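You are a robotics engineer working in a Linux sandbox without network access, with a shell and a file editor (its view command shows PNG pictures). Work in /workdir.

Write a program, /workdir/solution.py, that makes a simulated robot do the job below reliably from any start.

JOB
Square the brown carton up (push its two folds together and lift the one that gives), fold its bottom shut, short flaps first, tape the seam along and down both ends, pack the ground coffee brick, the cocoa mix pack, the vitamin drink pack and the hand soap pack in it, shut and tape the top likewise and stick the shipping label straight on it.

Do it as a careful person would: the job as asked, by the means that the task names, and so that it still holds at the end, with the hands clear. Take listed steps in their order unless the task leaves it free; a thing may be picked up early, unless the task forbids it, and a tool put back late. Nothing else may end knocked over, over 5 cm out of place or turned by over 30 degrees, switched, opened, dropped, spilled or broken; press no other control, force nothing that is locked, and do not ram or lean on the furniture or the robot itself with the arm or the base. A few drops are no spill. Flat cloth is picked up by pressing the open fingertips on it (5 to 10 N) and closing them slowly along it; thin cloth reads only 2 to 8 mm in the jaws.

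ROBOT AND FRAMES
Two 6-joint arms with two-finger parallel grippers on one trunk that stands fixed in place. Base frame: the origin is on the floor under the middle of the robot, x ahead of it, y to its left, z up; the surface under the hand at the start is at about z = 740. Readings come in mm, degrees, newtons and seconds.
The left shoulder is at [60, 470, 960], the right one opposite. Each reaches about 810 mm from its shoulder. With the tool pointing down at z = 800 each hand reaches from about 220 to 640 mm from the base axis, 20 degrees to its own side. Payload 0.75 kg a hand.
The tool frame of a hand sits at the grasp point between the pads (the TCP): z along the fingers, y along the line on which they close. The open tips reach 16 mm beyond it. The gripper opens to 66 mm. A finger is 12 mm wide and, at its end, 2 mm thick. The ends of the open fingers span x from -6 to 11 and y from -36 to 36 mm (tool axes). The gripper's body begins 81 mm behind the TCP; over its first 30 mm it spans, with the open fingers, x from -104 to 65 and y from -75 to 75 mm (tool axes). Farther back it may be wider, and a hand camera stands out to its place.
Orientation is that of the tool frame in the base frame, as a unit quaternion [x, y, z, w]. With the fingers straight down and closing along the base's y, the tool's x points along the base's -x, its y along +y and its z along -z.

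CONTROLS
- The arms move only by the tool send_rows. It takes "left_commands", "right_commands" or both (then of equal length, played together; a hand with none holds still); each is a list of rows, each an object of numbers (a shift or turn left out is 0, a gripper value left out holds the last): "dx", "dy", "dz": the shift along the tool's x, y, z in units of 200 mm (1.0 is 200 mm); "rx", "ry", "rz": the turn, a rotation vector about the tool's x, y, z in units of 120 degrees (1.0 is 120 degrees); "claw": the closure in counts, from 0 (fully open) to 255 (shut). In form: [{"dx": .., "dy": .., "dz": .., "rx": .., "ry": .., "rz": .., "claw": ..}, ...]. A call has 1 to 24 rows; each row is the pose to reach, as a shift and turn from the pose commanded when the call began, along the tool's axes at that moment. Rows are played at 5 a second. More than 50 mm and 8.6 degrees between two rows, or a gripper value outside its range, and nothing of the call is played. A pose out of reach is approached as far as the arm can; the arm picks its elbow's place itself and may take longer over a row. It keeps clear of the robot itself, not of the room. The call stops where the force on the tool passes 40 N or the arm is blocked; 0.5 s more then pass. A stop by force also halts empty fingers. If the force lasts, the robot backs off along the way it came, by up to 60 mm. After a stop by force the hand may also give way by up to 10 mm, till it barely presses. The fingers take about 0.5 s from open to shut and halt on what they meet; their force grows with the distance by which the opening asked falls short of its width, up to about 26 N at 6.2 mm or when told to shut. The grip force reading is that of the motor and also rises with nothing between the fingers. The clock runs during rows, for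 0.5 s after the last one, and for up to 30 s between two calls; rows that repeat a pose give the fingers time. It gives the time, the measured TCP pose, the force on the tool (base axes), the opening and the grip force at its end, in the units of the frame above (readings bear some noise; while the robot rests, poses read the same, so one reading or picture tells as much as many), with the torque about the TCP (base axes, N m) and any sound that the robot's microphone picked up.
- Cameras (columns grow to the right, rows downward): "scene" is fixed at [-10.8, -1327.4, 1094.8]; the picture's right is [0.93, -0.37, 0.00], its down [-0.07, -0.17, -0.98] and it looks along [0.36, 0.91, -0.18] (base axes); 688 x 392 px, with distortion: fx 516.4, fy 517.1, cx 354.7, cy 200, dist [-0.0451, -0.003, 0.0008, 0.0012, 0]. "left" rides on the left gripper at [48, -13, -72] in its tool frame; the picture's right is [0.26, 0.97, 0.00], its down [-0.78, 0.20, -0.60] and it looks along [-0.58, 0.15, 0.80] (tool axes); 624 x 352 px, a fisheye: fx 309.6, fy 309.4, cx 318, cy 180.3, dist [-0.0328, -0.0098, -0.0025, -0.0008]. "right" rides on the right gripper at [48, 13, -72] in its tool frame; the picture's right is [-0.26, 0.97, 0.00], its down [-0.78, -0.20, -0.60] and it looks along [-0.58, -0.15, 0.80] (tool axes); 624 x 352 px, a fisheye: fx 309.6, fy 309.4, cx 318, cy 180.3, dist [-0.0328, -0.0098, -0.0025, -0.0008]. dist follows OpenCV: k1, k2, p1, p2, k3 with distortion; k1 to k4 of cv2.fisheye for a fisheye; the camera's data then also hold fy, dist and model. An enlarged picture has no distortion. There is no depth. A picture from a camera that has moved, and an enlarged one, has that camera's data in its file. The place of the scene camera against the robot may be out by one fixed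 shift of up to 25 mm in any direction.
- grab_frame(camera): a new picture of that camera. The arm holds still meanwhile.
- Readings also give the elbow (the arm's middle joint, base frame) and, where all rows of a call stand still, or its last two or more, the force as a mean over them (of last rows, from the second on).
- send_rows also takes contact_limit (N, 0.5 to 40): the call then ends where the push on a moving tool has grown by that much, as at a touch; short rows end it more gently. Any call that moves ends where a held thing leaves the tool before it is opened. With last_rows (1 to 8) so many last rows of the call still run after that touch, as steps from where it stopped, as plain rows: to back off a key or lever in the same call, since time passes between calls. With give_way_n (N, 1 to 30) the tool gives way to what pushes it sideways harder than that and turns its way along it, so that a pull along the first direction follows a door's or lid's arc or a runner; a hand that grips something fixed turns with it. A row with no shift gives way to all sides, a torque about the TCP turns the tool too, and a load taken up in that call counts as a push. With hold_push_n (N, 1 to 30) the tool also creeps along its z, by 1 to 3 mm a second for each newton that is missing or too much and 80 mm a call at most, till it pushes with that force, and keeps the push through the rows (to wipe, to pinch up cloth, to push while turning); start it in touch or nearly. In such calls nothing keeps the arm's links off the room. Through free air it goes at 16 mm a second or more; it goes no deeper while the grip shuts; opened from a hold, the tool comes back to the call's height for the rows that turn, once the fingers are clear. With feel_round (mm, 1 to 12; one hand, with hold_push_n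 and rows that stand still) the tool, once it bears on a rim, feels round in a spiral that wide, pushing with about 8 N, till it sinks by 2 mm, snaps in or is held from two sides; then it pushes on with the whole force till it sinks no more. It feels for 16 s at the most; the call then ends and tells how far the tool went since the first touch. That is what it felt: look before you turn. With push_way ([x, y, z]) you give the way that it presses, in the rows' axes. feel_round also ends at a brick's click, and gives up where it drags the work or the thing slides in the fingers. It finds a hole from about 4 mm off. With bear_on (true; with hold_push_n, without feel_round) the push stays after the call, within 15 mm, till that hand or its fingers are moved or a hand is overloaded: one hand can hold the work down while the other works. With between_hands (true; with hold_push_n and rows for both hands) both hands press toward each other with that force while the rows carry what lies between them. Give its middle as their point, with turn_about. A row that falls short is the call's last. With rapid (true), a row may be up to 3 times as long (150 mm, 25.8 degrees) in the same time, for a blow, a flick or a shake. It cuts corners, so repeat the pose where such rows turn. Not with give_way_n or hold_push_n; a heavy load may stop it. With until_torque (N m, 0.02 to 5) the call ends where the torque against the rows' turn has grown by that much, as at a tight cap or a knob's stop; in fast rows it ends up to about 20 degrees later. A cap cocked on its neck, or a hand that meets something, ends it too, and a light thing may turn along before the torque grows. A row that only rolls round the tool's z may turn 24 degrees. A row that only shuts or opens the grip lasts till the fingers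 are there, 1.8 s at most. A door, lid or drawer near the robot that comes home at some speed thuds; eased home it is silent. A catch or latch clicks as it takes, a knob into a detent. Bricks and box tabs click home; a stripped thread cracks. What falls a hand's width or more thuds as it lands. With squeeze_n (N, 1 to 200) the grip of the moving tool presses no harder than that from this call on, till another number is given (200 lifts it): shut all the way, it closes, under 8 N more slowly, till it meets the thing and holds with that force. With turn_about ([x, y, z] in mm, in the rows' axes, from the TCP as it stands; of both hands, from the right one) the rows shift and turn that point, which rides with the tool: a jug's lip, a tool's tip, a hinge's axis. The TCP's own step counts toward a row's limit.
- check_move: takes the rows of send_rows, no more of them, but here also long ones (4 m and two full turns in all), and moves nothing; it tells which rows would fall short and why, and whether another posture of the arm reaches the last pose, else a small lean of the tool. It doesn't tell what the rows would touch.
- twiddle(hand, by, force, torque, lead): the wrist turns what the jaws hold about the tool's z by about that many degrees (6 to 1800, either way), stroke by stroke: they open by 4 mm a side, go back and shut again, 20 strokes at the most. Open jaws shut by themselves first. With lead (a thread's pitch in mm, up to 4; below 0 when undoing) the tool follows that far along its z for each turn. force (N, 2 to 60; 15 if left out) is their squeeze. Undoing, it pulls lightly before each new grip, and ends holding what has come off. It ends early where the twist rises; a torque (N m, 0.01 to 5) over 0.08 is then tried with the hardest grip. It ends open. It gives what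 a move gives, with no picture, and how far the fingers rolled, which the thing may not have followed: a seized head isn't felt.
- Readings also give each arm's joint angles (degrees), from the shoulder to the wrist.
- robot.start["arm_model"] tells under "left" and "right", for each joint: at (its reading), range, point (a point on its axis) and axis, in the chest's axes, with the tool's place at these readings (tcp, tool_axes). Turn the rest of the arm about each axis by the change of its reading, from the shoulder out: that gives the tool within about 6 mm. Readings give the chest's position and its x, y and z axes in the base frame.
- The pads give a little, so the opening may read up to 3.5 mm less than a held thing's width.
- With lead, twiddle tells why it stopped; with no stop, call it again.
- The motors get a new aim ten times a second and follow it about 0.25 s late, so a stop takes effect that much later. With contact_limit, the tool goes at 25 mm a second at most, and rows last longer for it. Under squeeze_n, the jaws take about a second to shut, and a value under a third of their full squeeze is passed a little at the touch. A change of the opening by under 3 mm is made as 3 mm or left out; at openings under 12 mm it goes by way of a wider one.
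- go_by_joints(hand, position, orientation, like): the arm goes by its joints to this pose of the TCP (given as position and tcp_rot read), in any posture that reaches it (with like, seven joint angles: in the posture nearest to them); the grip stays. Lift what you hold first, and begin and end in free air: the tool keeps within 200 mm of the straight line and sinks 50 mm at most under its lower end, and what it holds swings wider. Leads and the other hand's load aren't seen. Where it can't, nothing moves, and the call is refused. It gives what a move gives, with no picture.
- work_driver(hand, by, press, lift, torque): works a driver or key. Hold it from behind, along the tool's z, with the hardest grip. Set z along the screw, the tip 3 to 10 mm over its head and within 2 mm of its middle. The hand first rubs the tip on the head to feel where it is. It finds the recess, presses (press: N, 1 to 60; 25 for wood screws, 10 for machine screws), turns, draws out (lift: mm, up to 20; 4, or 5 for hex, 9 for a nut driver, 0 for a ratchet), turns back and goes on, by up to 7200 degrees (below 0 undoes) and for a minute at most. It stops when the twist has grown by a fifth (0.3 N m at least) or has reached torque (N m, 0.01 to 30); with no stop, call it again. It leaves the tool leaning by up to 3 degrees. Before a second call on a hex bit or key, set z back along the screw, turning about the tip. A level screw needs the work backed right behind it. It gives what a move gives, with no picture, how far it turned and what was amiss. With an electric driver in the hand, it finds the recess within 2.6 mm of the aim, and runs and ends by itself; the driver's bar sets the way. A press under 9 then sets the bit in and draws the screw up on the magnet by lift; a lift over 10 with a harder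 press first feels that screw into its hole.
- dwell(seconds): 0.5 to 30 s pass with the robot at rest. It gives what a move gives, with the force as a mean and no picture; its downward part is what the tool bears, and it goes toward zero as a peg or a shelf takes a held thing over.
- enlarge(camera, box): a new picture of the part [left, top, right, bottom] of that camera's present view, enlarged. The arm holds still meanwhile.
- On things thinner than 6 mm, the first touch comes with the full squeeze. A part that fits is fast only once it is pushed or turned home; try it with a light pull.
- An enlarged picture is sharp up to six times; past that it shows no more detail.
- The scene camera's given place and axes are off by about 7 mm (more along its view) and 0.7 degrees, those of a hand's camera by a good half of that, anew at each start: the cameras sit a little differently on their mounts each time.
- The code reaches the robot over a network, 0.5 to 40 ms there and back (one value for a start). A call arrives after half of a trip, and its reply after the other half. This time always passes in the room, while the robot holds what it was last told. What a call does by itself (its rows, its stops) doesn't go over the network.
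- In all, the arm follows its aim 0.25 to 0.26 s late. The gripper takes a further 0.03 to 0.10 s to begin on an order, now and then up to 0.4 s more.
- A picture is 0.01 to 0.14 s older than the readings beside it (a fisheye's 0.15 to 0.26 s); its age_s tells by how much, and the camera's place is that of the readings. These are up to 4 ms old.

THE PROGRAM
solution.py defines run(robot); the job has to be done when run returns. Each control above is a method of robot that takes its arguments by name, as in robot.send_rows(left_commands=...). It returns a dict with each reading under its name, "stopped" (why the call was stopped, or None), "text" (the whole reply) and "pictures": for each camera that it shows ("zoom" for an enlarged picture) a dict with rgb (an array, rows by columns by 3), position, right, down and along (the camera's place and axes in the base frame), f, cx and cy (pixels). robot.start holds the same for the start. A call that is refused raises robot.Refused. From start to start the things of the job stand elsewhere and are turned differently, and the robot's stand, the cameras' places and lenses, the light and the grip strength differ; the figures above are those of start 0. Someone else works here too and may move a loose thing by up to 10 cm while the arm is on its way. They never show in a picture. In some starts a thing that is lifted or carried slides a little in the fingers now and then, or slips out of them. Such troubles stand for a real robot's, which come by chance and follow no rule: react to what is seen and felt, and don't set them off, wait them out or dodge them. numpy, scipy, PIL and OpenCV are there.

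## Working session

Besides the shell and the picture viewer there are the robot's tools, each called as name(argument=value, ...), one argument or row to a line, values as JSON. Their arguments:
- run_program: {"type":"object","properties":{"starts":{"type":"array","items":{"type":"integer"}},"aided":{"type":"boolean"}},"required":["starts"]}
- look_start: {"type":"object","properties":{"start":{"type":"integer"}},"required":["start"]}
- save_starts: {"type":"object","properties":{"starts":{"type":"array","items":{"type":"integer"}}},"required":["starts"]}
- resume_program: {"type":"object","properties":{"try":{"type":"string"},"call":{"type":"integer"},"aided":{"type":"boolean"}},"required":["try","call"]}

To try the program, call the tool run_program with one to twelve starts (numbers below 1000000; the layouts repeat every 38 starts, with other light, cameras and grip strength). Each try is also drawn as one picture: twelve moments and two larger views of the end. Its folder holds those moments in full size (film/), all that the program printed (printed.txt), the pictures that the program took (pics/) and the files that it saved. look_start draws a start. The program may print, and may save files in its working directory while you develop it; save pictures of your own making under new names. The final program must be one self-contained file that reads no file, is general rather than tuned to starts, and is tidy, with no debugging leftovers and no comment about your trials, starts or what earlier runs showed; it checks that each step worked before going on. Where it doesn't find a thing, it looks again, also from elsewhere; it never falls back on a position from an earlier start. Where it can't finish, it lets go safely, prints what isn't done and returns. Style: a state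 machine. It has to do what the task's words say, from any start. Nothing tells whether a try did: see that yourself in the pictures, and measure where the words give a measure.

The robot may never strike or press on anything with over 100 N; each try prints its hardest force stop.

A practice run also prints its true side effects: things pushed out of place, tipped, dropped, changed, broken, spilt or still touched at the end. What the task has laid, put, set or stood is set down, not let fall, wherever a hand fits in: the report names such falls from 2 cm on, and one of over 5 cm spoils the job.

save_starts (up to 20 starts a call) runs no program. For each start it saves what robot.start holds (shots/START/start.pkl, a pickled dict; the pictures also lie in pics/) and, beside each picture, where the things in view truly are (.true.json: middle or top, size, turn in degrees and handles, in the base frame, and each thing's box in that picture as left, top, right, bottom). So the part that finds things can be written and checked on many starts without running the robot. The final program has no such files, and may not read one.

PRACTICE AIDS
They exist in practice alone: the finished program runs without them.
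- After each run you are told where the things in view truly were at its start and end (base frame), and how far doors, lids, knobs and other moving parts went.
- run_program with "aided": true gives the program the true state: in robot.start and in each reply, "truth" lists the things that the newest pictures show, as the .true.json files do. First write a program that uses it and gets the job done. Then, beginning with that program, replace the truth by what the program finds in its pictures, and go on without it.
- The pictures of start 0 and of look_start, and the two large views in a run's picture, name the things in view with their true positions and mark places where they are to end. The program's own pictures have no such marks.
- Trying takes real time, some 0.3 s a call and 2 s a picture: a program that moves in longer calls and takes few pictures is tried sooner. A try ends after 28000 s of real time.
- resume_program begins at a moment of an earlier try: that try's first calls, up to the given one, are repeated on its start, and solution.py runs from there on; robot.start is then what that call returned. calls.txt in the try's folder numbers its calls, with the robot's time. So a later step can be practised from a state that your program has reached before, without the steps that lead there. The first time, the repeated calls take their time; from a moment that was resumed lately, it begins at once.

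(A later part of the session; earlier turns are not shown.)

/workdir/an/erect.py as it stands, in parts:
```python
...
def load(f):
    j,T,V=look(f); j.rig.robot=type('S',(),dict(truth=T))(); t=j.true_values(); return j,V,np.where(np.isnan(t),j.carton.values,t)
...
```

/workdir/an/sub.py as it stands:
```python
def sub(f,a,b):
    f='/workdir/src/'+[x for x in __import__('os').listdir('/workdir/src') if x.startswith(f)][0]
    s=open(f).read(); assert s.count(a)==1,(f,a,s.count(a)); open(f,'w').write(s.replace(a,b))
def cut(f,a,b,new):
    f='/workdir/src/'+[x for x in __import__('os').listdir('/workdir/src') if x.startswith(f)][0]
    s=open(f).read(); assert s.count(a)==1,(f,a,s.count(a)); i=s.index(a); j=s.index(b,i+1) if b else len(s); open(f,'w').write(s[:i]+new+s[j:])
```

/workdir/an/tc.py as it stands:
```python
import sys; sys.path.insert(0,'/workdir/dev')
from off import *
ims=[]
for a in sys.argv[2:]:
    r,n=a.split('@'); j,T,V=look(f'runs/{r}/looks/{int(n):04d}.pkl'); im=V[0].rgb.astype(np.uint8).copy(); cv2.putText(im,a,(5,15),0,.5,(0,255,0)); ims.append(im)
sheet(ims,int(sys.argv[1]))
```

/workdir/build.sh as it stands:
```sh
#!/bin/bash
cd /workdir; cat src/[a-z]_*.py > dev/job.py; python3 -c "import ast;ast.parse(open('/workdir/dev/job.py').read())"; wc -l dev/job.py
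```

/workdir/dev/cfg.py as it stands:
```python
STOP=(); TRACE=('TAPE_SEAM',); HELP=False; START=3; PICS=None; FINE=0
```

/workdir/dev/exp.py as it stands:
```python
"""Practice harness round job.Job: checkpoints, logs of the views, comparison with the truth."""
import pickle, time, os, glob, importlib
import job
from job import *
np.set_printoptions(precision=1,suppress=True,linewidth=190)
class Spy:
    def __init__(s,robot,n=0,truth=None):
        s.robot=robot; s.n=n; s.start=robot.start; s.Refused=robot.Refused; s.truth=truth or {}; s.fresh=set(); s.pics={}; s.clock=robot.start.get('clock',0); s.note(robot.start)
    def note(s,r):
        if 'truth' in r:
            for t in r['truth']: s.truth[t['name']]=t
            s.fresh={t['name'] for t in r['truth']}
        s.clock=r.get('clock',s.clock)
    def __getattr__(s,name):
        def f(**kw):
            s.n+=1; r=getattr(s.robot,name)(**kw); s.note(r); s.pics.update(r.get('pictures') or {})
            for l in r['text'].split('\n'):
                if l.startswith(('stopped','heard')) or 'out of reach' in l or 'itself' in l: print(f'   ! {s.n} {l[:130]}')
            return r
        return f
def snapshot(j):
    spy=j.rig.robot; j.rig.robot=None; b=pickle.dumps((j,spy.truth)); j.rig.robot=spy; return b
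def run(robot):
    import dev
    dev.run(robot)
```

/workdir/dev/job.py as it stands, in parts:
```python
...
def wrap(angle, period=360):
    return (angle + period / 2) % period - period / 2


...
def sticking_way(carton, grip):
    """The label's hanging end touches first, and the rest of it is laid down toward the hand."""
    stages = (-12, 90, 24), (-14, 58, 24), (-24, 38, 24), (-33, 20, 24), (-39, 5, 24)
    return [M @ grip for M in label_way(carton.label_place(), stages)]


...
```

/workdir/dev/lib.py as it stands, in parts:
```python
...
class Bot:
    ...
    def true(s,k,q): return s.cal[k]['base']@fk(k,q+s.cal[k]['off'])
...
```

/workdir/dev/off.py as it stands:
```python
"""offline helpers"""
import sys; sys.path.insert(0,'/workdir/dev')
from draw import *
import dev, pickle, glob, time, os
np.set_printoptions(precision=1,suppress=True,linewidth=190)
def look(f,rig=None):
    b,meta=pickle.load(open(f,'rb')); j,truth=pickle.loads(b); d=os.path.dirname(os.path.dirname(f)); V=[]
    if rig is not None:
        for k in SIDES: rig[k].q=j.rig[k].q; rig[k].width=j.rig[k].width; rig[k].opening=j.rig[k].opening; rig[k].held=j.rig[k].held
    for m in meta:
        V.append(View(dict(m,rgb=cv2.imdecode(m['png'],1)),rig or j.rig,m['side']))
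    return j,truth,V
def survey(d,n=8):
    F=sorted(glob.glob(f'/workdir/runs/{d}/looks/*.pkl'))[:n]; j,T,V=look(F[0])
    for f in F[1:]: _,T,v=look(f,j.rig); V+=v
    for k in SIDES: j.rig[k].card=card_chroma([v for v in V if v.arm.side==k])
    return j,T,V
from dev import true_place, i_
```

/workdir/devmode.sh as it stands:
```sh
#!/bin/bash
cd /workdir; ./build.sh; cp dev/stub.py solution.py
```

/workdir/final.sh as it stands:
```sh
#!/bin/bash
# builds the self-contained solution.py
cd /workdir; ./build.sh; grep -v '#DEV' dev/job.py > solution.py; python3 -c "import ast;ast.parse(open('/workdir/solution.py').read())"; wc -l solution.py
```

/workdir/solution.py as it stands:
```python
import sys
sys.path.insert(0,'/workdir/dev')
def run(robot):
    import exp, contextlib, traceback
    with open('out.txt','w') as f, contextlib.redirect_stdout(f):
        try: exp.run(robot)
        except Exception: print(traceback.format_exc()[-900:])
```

View /workdir/runs/134_start21/film.png

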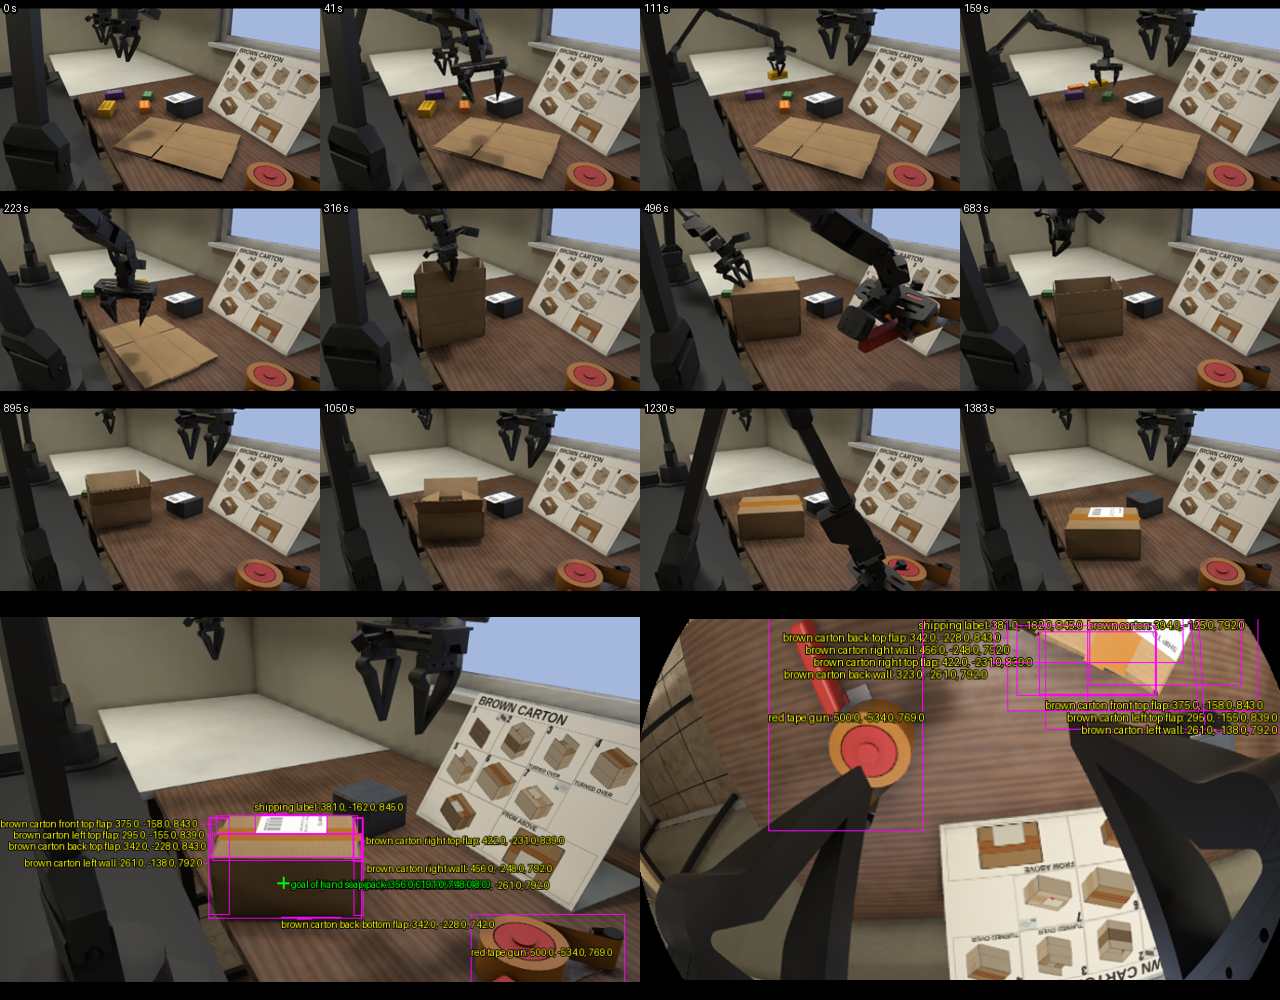

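```bash
cd /workdir; cat > an/lab.py <<'E'
import sys,re; sys.path.insert(0,'/workdir/dev')
from off import *
R=[]
for d in sorted(sum([glob.glob(f'/workdir/runs/{p}_*/looks') for p in sys.argv[1:]],[])):
    f=sorted(glob.glob(d+'/*.pkl'))[-1]; j,T,V=look(f)
    if j.state.name!='PRESS_LABEL': continue
    a,l,fl=T['brown carton'],T['shipping label'],T['brown carton front top flap']
    e=rot(Z,-a['yaw'])@(vec(*l['centre'])-fl['centre']); R.append([*e,wrap(l['yaw']+90-a['yaw'],180),l['tilt']]); print(d.split('/')[3],np.round(R[-1],1),end='; ')
print(); print(np.mean(R,0),np.std(R,0),len(R)); print(l); print(fl)
E
python3 an/lab.py 122 124 130 132 134; ls pics | head -50
```

```text
122_start49 [5.  0.6 2.  1.  0. ]; 122_start50 [6.8 1.7 2.  0.  0. ]; 122_start51 [7.9 1.5 2.  0.  0. ]; 122_start52 [5.1 0.2 2.  0.  0. ]; 122_start53 [4.8 1.4 2.  1.  0. ]; 122_start54 [6.7 2.3 2.  1.  0. ]; 122_start55 [5.1 0.6 2.  1.  0. ]; 122_start56 [7.  1.1 2.  0.  0. ]; 124_start57 [4.1 0.2 2.  1.  0. ]; 124_start76 [7.2 3.7 2.  0.  0. ]; 124_start77 [6.  0.8 2.  0.  0. ]; 124_start78 [4.4 2.3 2.  0.  0. ]; 124_start79 [6. 1. 2. 1. 0.]; 124_start80 [6.6 2.3 3.  1.  0. ]; 124_start81 [ 7.9  1.4  2.  -1.   0. ]; 124_start82 [7.7 2.2 2.  0.  0. ]; 130_start83 [6.  0.8 2.  0.  0. ]; 130_start84 [8.9 1.5 2.  1.  0. ]; 130_start85 [7.7 2.5 2.  1.  0. ]; 130_start86 [4.1 0.3 2.  1.  0. ]; 130_start87 [8.  0.5 2.  0.  0. ]; 130_start88 [6.6 2.7 2.  0.  0. ]; 130_start89 [7. 1. 2. 0. 0.]; 130_start90 [5.8 1.7 2.  1.  0. ]; 132_start114 [7.9 1.4 2.  0.  0. ]; 132_start115 [7.4 3.3 2.  0.  0. ]; 132_start116 [6.3 0.5 2.  1.  0. ]; 132_start91 [ 5.4 -0.5  2.   0.   0. ]; 132_start92 [5.9 0.8 2.  0.  0. ]; 132_start93 [ 5.4 -0.1  2.   1.   0. ]; 132_start94 [7.  1.1 2.  0.  0. ]; 132_start95 [5.1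 0.3 2.  0.  0. ]; 134_start20 [ 5.8 -0.8  2.   0.   0. ]; 134_start21 [ 7.2 -0.5  2.   1.   0. ]; 134_start22 [ 6.3 -0.   2.   0.   0. ]; 134_start23 [6.9 1.3 2.  0.  0. ]; 134_start24 [8.2 0.7 2.  0.  0. ]; 134_start25 [8.9 1.7 2.  1.  0. ]; 134_start26 [5.9 1.  2.  1.  0. ]; 134_start27 [5.7 1.8 2.  1.  0. ]; 
[6.4 1.2 2.  0.4 0. ] [1.2 1.  0.2 0.5 0. ] 40
{'name': 'shipping label', 'centre': [383.0, -30.0, 845.0], 'size': [76.0, 114.0, 0.0], 'yaw': -106.0, 'tilt': 0, 'foot_top_z': [844.0, 845.0]}
{'name': 'brown carton front top flap', 'centre': [377.0, -30.0, 843.0], 'handles': [[368.0, -58.0, 843.0]], 'moves': 'turns', 'axis': [0.96, -0.29, 0.0], 'pivot': [388.0, 7.0, 843.0], 'now': 90.2, 'shut_open': [90.0, 0.0]}
lay.png
o.png
s.png
sheet_a.png
sheet_b.png
tab.png
```

```bash
cd /workdir; ls shots/0 shots/0/pics; python3 - <<'E'
import json,glob
for f in glob.glob('/workdir/shots/0/pics/*scene*.true.json'):
    d=json.load(open(f))
    L=d if isinstance(d,list) else list(d.values())[0]
    for t in L:
        if any(k in json.dumps(t) for k in ('goal','label','leaflet','inside')): print(json.dumps(t)[:400])
E
```

```text
shots/0:
pics
start.pkl

shots/0/pics:
000_left.json
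000_left.png
000_left.true.json
000_right.json
000_right.png
000_right.true.json
000_scene.json
000_scene.png
000_scene.true.json
  File "<stdin>", line 5, in <module>
TypeError: 'float' object is not iterable
```

```bash
cd /workdir; python3 - <<'E'
import json,glob
d=json.load(open('/workdir/shots/0/pics/000_scene.true.json'))
print({k:type(v).__name__ for k,v in d.items()})
for k,L in d.items():
    if isinstance(L,list):
        for t in L:
            if any(w in json.dumps(t) for w in ('goal','label','leaflet','inside')): print(k,json.dumps(t)[:420])
E
python3 - <<'E'
import sys; sys.path.insert(0,'/workdir/dev')
from off import *
best=None
for f in sorted(glob.glob('/workdir/runs/134_start2[0-7]/looks/*.pkl'))[::7]:
    b,meta=pickle.load(open(f,'rb')); j,T=pickle.loads(b)
    if j.state.name in ('FETCH_GUN','PUT_GUN_BACK'): print(f[14:],end=' ')
E
```

```text
{'time_s': 'float', 'things': 'list'}
things {"name": "brown carton inside", "top": [375.0, -235.0, 818.0], "size": [208.0, 138.0], "yaw": -90.0}
things {"name": "shipping label", "centre": [545.0, 0.0, 815.0], "size": [76.0, 114.0, 0.0], "yaw": -90.0, "tilt": 0, "foot_top_z": [814.0, 816.0], "box": [341, 199, 387, 207]}
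things {"name": "label feeder", "centre": [571.0, 0.0, 777.0], "size": [120.0, 118.0, 75.0], "yaw": -90.0, "tilt": 0, "foot_top_z": [740.0, 815.0], "box": [349, 197, 400, 234]}
134_start20/looks/0294.pkl 134_start20/looks/0355.pkl 134_start20/looks/0667.pkl 134_start21/looks/0255.pkl 134_start21/looks/0627.pkl 134_start22/looks/0327.pkl 134_start22/looks/0397.pkl 134_start22/looks/0427.pkl 134_start22/looks/0710.pkl 134_start23/looks/0280.pkl 134_start23/looks/0370.pkl 134_start23/looks/0738.pkl 134_start24/looks/0244.pkl 134_start24/looks/0637.pkl 134_start25/looks/0239.pkl 134_start25/looks/0616.pkl 134_start25/looks/0675.pkl 134_start26/looks/0240.pkl 134_start26/looks/0609.pkl 134_start26/looks/0719.pkl 134_start27/looks/0249.pkl 134_start27/looks/0309.pkl 134_start27/looks/0638.pkl 
```

View /workdir/runs/134_start21/film/11_1383s.png

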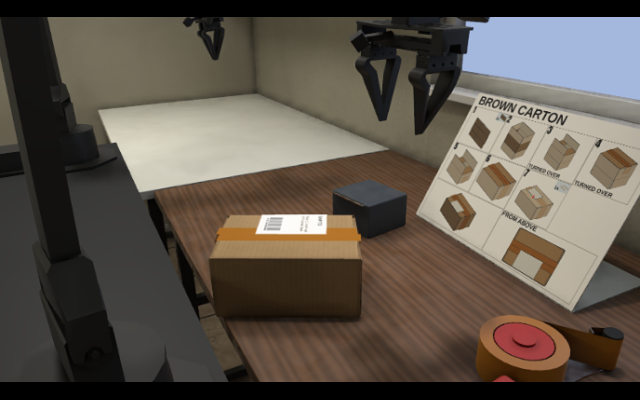

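```bash
cd /workdir; python3 - <<'E'
import sys; sys.path.insert(0,'an')
from sub import *
sub('e','stages = (-12, 90, 24), (-14, 58, 24), (-24, 38, 24), (-33, 20, 24), (-39, 5, 24)','stages = (-18, 90, 24), (-20, 58, 24), (-30, 38, 24), (-39, 20, 24), (-45, 5, 24)')
E
grep -n -B3 -A22 "thud" runs/124_start77/out.txt | grep -v roller | cut -c1-170 | tail -45; grep -c "held thing left" runs/1[123][0-9]_*/out.txt | grep -v ":0" | tr '\n' ' '; echo; grep -h -B1 "right hand): the held" runs/1[123][0-9]_*/out.txt | grep -v "^--" | grep -E "^[A-Z_]+:" | cut -c1-40 | sort | uniq -c
```

```text
244-  716 l[19,77,67] lag[-1,-1,4] F[0,-1,-2] w0  T[382,4,792] yaw -17 tilt 90 bB90 bT90 fB90 fT90 lB90 lT90 lW88 rB90 rT90
245-  717 l[-66,460,216] lag[2,-1,5] F[4,0,2] w0  T[382,4,792] yaw -17 tilt 90 bB90 bT90 fB90 fT90 lB90 lT90 lW88 rB90 rT90
246-717 t=1252 PUT_GUN_BACK
247:   ! 719 heard: thud
248-   ! 719 stopped in row 16 (right hand): the held thing left the tool; the commanded pose is now the measured one
249-PUT_GUN_BACK: stopped in row 16 (right hand): the held thing left the tool; the commanded pose is now the measured one
250-719 t=1262 RECOVER
251-725 t=1270 PUT_GUN_BACK
252-  731 see tape g BAD 4/13 [602,-665,228] by [1,-9,-7] err[-184,-290,-18]
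253-  737 see tape g BAD 6/21 [721,-303,66] by [-14,7,6] err[-65,72,0]
254-the tape gun is not to be seen
255-743 t=1301 CHECK_TAPE
256-  749 insp 0.78 uprig [362,-69,-17,92,90,90,90,90] err [0,1,0,0,0,0,0,0] 
257-   gains [63 60 59]
258-   gains [47 46 43]
259-   gains [13 12 25 38 43 45 48 49 48 49 42 37]
260-759 t=1332 CLEAR_WAY
261-  765 insp 0.75 uprig [363,-69,-17,92,90,90,90,90] err [0,1,0,-1,0,0,0,0] 
262-  769 see label  39/60 [534,86,-12] by [-2,-1,3] err[0,3,1]
263-769 t=1344 FETCH_LABEL
264-774 t=1357 STICK_LABEL
265-  779 see shippi 47/47 [1,-1,-1,1,0,1] by [1,-1,-1,1,0,1] err[1,0,2]
266-791 t=1388 PRESS_LABEL
267-  810 insp 0.75 uprig [362,-68,-17,92,90,90,90,90] err [1,1,0,0,0,0,0,0] 
268-  813 see shippi 49/49 [375,-31,-17] by [2,-1,0] err[0,1,0]
269-The job is done.
runs/110_start13/out.txt:2 runs/111_start13/out.txt:2 runs/116_start41/out.txt:4 runs/116_start44/out.txt:2 runs/122_start51/out.txt:4 runs/122_start55/out.txt:2 runs/124_start57/out.txt:2 runs/124_start76/out.txt:2 runs/124_start77/out.txt:4 runs/124_start79/out.txt:4 runs/124_start82/out.txt:2 runs/130_start86/out.txt:2 runs/132_start116/out.txt:6 runs/134_start22/out.txt:4 runs/134_start23/out.txt:4 runs/134_start24/out.txt:2 
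      1 PUT_GUN_BACK: stopped in row 15 (right h
      1 PUT_GUN_BACK: stopped in row 16 (right h
      1 PUT_GUN_BACK: stopped in row 23 (right h
      1 PUT_GUN_BACK: stopped in row 7 (right ha
      1 PUT_GUN_BACK: stopped in row 8 (right ha
      2 TAPE_SEAM: stopped in row 1 (right hand)
      1 TAPE_SEAM: stopped in row 15 (right hand
      1 TAPE_SEAM: stopped in row 4 (right hand)
```

```bash
cd /workdir; python3 an/tc.py 2 124_start77@728 124_start77@731 124_start77@734 124_start77@737 124_start77@740 124_start77@743; python3 - <<'E'
import sys; sys.path.insert(0,'/workdir/dev')
from off import *
for n in (728,731,737,743):
    j,T,V=look(f'/workdir/runs/124_start77/looks/{n:04d}.pkl'); print(T['red tape gun'], j.gun.values)
print(j.leaflet)
E
```

```text
{'name': 'red tape gun', 'centre': [682.0, -484.0, 786.0], 'size': [307.0, 125.0, 58.0], 'yaw': 66.0, 'tilt': 90, 'foot_top_z': [706.0, 865.0], 'handles': [[646.0, -567.0, 758.0]]} [ 639.1 -311.8   49.1]
{'name': 'red tape gun', 'centre': [682.0, -484.0, 786.0], 'size': [307.0, 125.0, 58.0], 'yaw': 66.0, 'tilt': 90, 'foot_top_z': [706.0, 865.0], 'handles': [[646.0, -567.0, 758.0]]} [ 639.1 -311.8   49.1]
{'name': 'red tape gun', 'centre': [682.0, -484.0, 786.0], 'size': [307.0, 125.0, 58.0], 'yaw': 66.0, 'tilt': 90, 'foot_top_z': [706.0, 865.0], 'handles': [[646.0, -567.0, 758.0]]} [ 639.1 -311.8   49.1]
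{'name': 'red tape gun', 'centre': [682.0, -484.0, 786.0], 'size': [307.0, 125.0, 58.0], 'yaw': 66.0, 'tilt': 90, 'foot_top_z': [706.0, 865.0], 'handles': [[646.0, -567.0, 758.0]]} [ 639.1 -311.8   49.1]
[(array([[   0.9,    0. ,    0.4,  837.7],
       [   0. ,    1. ,    0. , -356. ],
       [  -0.4,    0. ,    0.9,  857.8],
       [   0. ,    0. ,    0. ,    1. ]]), array([ 75.,  50., 165.])), (array([[   0.9,    0. ,    0.4,  825.7],
       [   0. ,    1. ,    0. , -272. ],
       [  -0.4,    0. ,    0.9,  857.8],
       [   0. ,    0. ,    0. ,    1. ]]), array([ 75.,  50., 165.])), (array([[   0.9,    0. ,    0.4,  845.7],
       [   0. ,    1. ,    0. , -188. ],
       [  -0.4,    0. ,    0.9,  857.8],
       [   0. ,    0. ,    0. ,    1. ]]), array([ 75.,  50., 165.])), (array([[   0.9,    0. ,    0.4,  865.7],
       [   0. ,    1. ,    0. , -104. ],
       [  -0.4,    0. ,    0.9,  857.8],
       [   0. ,    0. ,    0. ,    1. ]]), array([ 75.,  50., 165.])), (array([[  0.9,   0. ,   0.4, 889.7],
       [  0. ,   1. ,   0. , -20. ],
       [ -0.4,   0. ,   0.9, 857.8],
       [  0. ,   0. ,   0. ,   1. ]]), array([ 75.,  50., 165.])), (array([[  0.9,   0. ,   0.4, 905.7],
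       [  0. ,   1. ,   0. ,  64. ],
       [ -0.4,   0. ,   0.9, 857.8],
       [  0. ,   0. ,   0. ,   1. ]]), array([ 75.,  50., 165.]))]
```

View /workdir/pics/s.png

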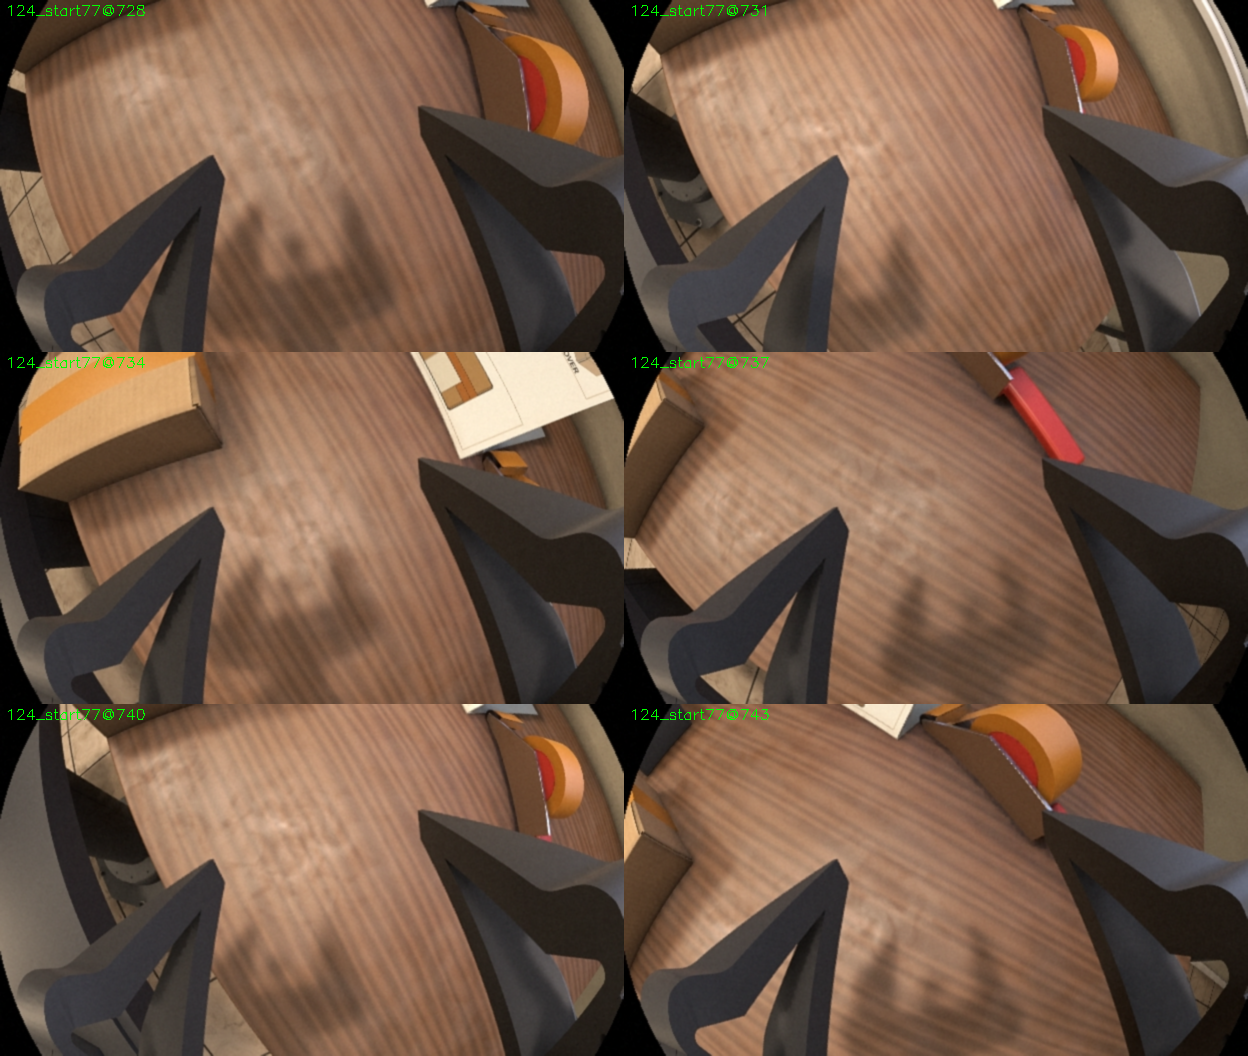

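```bash
cd /workdir; sed -n '260,400p;426,445p' src/d_sight.py; ./final.sh; awk '{print length}' solution.py | sort -n | awk '{if($1>120)a++; if($1>130)b++} END{print a, b, $1}'; python3 -m pyflakes solution.py 2>&1 | head; ./devmode.sh
```

```text
                points = outline.points(variants[thing][0])
                moves = [(column, view.project(points, moved)) for column, moved in cameras]
                moves += [(column, view.project(outline.points(parts), camera))
                          for column, parts in zip(columns[thing], variants[thing][1:])]
                slope = np.zeros((len(points), len(now)))
                for column, pixels in moves:
                    slope[:, column] = ((pixels - outline.pixels) * outline.normals).sum(1) / 0.02
                slopes.append(slope[found] * doubt)
                misses.append(offsets[found])
        if not slopes:
            break
        A, b, noise = np.concatenate(slopes), np.concatenate(misses), max(0.7, radius / 4)
        back = (expected - now) / np.maximum(doubt, 1e-9)
        change, weights = np.zeros(len(now)), np.ones(len(b))
        for widen in (3, 2, 1, 1, 1):
            weights = 1 / (1 + ((b - A @ change) / (noise * widen)) ** 2) / (2 * noise) ** 2
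            change = np.linalg.solve(A.T @ (A * weights[:, None]) + np.eye(len(now)), A.T @ (weights * b) + back)
        for owner, name, _, _ in blocks:
            setattr(owner, name, (now + change * doubt)[columns[owner]])
    return support


Area = namedtuple("Area", "x y step")
WHOLE_TABLE = Area(np.arange(120, 860, 4.0), np.arange(-900, 760, 4.0), 4.0)


def area_round(place, radius, step=3.0):
    return Area(*(np.arange(middle - radius, middle + radius, step) for middle in place[:2]), step)


def cells_of(area, height):
    return np.stack(np.meshgrid(area.x, area.y, [height], indexing="ij"), -1)[:, :, 0]


def top_view(views, tint, height, area, screens=()):
    """A map of the level plane at this height: how much each cell has the tint, and by how many views it is seen."""
    points = cells_of(area, height).reshape(-1, 3)
    total, count = np.zeros((2, len(points)))
    for view in views:
        near = np.flatnonzero(np.linalg.norm(points - view.eye(), axis=1) < 2.6 * (view.eye()[2] - height))
        near = near[view.sees(points[near], screens)]
        total[near] += sample(view.tint(tint), view.project(points[near]))
        count[near] += 1
    return (total / np.maximum(count, 1)).reshape(len(area.x), -1), count.reshape(len(area.x), -1)


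def find(thing, views, area, taken=()):
    """Puts the thing where its footprint best matches the views from above. Returns the match, up to 1.

    Its middle is not looked for in the boxes that are taken.
    """
    shares, count = top_view(views, thing.tint, thing.top, area)
    shares *= np.minimum(count, 2) / min(2, len(views))
    allowed = np.all([distances(cells_of(area, TABLE + 10), *b) > 0 for b in taken], 0)
    parts = sorted(thing.parts(np.r_[0, 0, 0, thing.values[3:]]), key=lambda p: p.place[2, 3] + p.half[2])
    corners = skin([(p.place, p.half) for p in parts if p.kind], 500)
    middle = np.r_[(corners.min(0) + corners.max(0))[:2] / 2, 0]
    cells = int(np.linalg.norm((corners - middle)[:, :2], axis=1).max() / area.step) + 6
    grid = cells_of(Area(*[np.arange(-cells, cells + 1) * area.step] * 2, area.step), 0)
    best = -1
    for yaw in range(0, thing.period, 5):
        inside = np.zeros(grid.shape[:2], np.uint8)
        for p in parts:
            local = (grid @ rot(Z, yaw) + middle + p.place[2, 3] * Z - p.place[:3, 3]) @ p.place[:3, :3]
            disc = np.hypot(local[..., 0], local[..., 1]) < p.half[0]
            inside[disc if p.kind == "disc" else (np.abs(local) < p.half + 1).all(-1)] = bool(p.kind)
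        ring = cv2.dilate(inside, np.ones((9, 9))) - inside
        match = cv2.filter2D(shares, -1, inside / inside.sum() - 0.8 * ring / ring.sum(), borderType=cv2.BORDER_CONSTANT)
        match = np.where(allowed, match, -1)
        if match.max() > best:
            best = match.max()
            i, j = np.unravel_index(match.argmax(), match.shape)
            thing.values = np.r_[vec(area.x[i], area.y[j]) - (rot(Z, yaw) @ middle)[:2], yaw, thing.values[3:]]
    return best


def search(thing, views):
    """The thing's values with the place, anywhere near its last one, at which its silhouette best covers its tint."""
    shifts = range(-140, 141, 20)
    spots = thing.values[:3] + np.array(list(itertools.product(shifts, shifts, range(-48, 49, 12))))
    corners = at(inv(thing.frame()), thing.landmarks())
    points, cover = np.array([at(flat_pose(*spot), corners) for spot in spots]), np.zeros(len(spots))
    for view in views:
        gains = ((2 * view.tint(thing.tint) - 1) * view.free)[::4, ::4]
        for i, pixels in enumerate((view.project(points) / 4).round().astype(np.int32)):
            cover[i] += (gains * cv2.fillConvexPoly(np.zeros(gains.shape, np.uint8), cv2.convexHull(pixels), 1)).sum()
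    return np.r_[spots[cover.argmax()], thing.values[3:]]


def flap_scores(carton, flap, angles, views):
    """For each angle of a flap: how well its free edges show, unless the card's colour speaks against that angle."""
    half, boxes = carton.hinges()[flap][1] / 2 - 3, carton.boxes()
    rim = [(x, 0, Carton.FLAP) for x in np.arange(-half, half, 3)]
    rim += [(x, 0, z) for x in (-half, half) for z in range(30, Carton.FLAP, 5)]
    face = list(itertools.product(np.linspace(8 - half, half - 8, 9), [0], range(8, Carton.FLAP, 12)))
    frames, own = np.array([carton.flap(flap, angle) for angle in angles]), 3 * (flap - Carton.FAR) + 1
    screens, edges, cover = boxes[::3] + (boxes[7::3] if flap < Carton.LEFT_FLAP else []), 1, 0
    rims, faces = (np.array([at(M, points) for M in frames]) for points in (rim, face))
    for view in views:
        shown = view.sees(rims.reshape(-1, 3), screens).reshape(len(angles), -1)
        edges *= ((sample(view.contrast(), view.project(rims)) * shown).sum(1) + 4.5) / (shown.sum(1) + 15)
        eye, points = view.eye(), faces.reshape(-1, 3)
        backed = hidden(eye, eye + 3 * (points - eye), boxes[:own] + boxes[own + 1:])
        gains = (sample(view.tint("card"), view.project(points)) - np.where(backed, 1, 0.5)) * view.sees(points, screens)
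        cover += gains.reshape(len(angles), -1).mean(1) * np.abs(frames[:, :3, 1] @ unit(eye - faces.mean((0, 1))))
    return edges * (cover > cover.max() - 0.25)


def scanned_flaps(carton, views):
    """The standing carton's values, with each upper flap at another angle if it shows clearly better there."""
    twin = carton.changed(carton.values)
    for flap in (Carton.LEFT_FLAP, Carton.RIGHT_FLAP, Carton.FAR, Carton.NEAR):
        angles = np.arange(-46, 92 if flap < Carton.LEFT_FLAP else 62, 2)
        scores = flap_scores(twin, flap, angles, views)
        present = scores[np.abs(angles - twin.values[flap]) < 8].max(initial=0)
        if scores.max() > 1.3 * present and (scores.max() > 0.45 ** len(views) or present == 0):
            twin.values[flap] = angles[scores.argmax()]
    return twin.values


def hub_shows(gun, view):
    """Whether the lying gun's red hub shows on the side of the handle where it should."""
    rim = at(gun.parts(gun.values)[0].place, [(along, 28, 0) for along in (-12, 0, 12)])
    return sample(view.tint("red"), view.project(rim)).max() > 0.6


def handle_marks(view):
    """How far aside of the camera the outer edge of the held gun's red handle shows, and how far ahead its end."""
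    place, red = view.arm.tool() @ inv(GUN_GRIP), view.tint("red") * (view.rgb[..., 0] - view.rgb[..., 1])
    eye, (x, y, _) = at(inv(place), view.eye()), GUN_GRIP[:3, 3]

    def last_red(first, direction):
        points = first + np.outer(np.arange(0, 45, 0.25), direction)
        profile = sample(red, view.project(at(place, points)))
        return (points[profile > max(20, 0.4 * profile.max())] @ direction).max(initial=first @ direction)

    edge = np.median([last_red(vec(x + step, y - 22, 8), Y) for step in (-9, -6, -3)])
    return max(edge - eye[1], 10), last_red(vec(x - 5, edge - 16, 8), X) - eye[0]


def tape_shows(view, points, across):
def table_limits(views):
    """The table's near and left edges, and boxes for the leaflet that stands at its back."""
    area = WHOLE_TABLE
    wood, count = top_view(views, "wood", TABLE, area)

    def edge(profile, places, low, high, otherwise):
        steps = np.convolve(profile, np.r_[[0.2] * 5, [-0.2] * 5], "same") * ((places > low) & (places < high))
        return places[steps.argmax()] if steps.max() > 0.25 else otherwise

    middle, beside = np.abs(area.y + 100) < 350, np.abs(area.x - 480) < 180
    near = edge(np.percentile(wood[:, middle], 60, axis=1), area.x, 150, 340, 200)
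    left = edge(-np.percentile(wood[beside], 60, axis=0), area.y, 180, 700, 450)
    last = np.array([area.x[(column > 0.2) & (area.x < 830)].max(initial=0) for column in wood.T])
    blocked = (last > 520) & (last < 800) & (area.y > -700) & (area.y < left - 50) & (count[area.x < 830][-1] > 0)
    leaflet = [box(pose((last[band][blocked[band]].min(), area.y[band].mean(), TABLE), rot(Y, 25)), (0, 150), span(100), (0, 330))
               for band in np.array_split(np.arange(len(last)), len(last) // 20) if blocked[band].sum() > 4]
    return near, left, leaflet
2885 dev/job.py
2873 solution.py
53 4 139
python3.13: No module named pyflakes
2885 dev/job.py
```

```bash
cd /workdir; mkdir -p old; cp -r src old/src_1530; grep -n "overturned\|Stopped\|raise Trouble" src/[a-g]*.py | cut -c1-170; grep -n "overturned" src/[h-i]*.py dev/dev.py dev/draw.py an/*.py | cut -c1-170; cat an/sub.py
```

```text
src/b_things.py:24:    period, overturned = 360, False
src/b_things.py:142:        return M @ pose(7 * Z, rot(Y, -3.7) @ rot(X, 180)) if self.overturned else M
src/b_things.py:147:        return [part(roll, span(76), span(76), (-24, -22) if self.overturned else (22, 24), "disc", self.tint),
src/c_rig.py:20:class Stopped(Trouble):
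src/c_rig.py:91:                raise Trouble(f"the {self.side} arm cannot reach {M[:3, 3].round()}")
src/c_rig.py:94:                raise Trouble(f"the {self.side} arm meets a joint's limit at {M[:3, 3].round()}")
src/c_rig.py:177:            raise Trouble(f"the {self.side} arm has no free way to {self.tool(goal)[:3, 3].round()}")
src/c_rig.py:204:            raise Trouble(f"{name} was refused: {refusal}") from refusal
src/c_rig.py:245:                raise Stopped(f"the {side} arm is not where it was sent")
src/c_rig.py:266:            raise Stopped(reply["stopped"])
src/f_job.py:60:            except Stopped:
src/f_job.py:114:            for overturned in (False, True) if thing is self.gun else (False,):
src/f_job.py:116:                twin.overturned = overturned
src/f_job.py:121:                    thing.values, thing.overturned, thing.sure = twin.values, overturned, True
src/f_job.py:146:        raise Trouble("the carton is not to be seen as it should be")
src/f_job.py:199:            raise Trouble("the carton is not to be seen")
src/g_plan.py:222:        raise Trouble(f"no hand can get at the {pack.name}")
src/h_skills.py:93:        """Takes the overturned gun by its tail, and lifts it till it hangs."""
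src/h_skills.py:111:        if not gun.overturned:
src/h_skills.py:118:        gun.overturned, held.taken = False, inv(way[-1]) @ self.gun_place
src/i_job.py:217:        if self.gun.overturned:
src/i_job.py:242:        if self.gun.overturned:
an/g4.py:6:        t=j.gun.changed(j.gun.values); t.overturned=ov
def sub(f,a,b):
    f='/workdir/src/'+[x for x in __import__('os').listdir('/workdir/src') if x.startswith(f)][0]
    s=open(f).read(); assert s.count(a)==1,(f,a,s.count(a)); open(f,'w').write(s.replace(a,b))
def cut(f,a,b,new):
    f='/workdir/src/'+[x for x in __import__('os').listdir('/workdir/src') if x.startswith(f)][0]
    s=open(f).read(); assert s.count(a)==1,(f,a,s.count(a)); i=s.index(a); j=s.index(b,i+1) if b else len(s); open(f,'w').write(s[:i]+new+s[j:])
```

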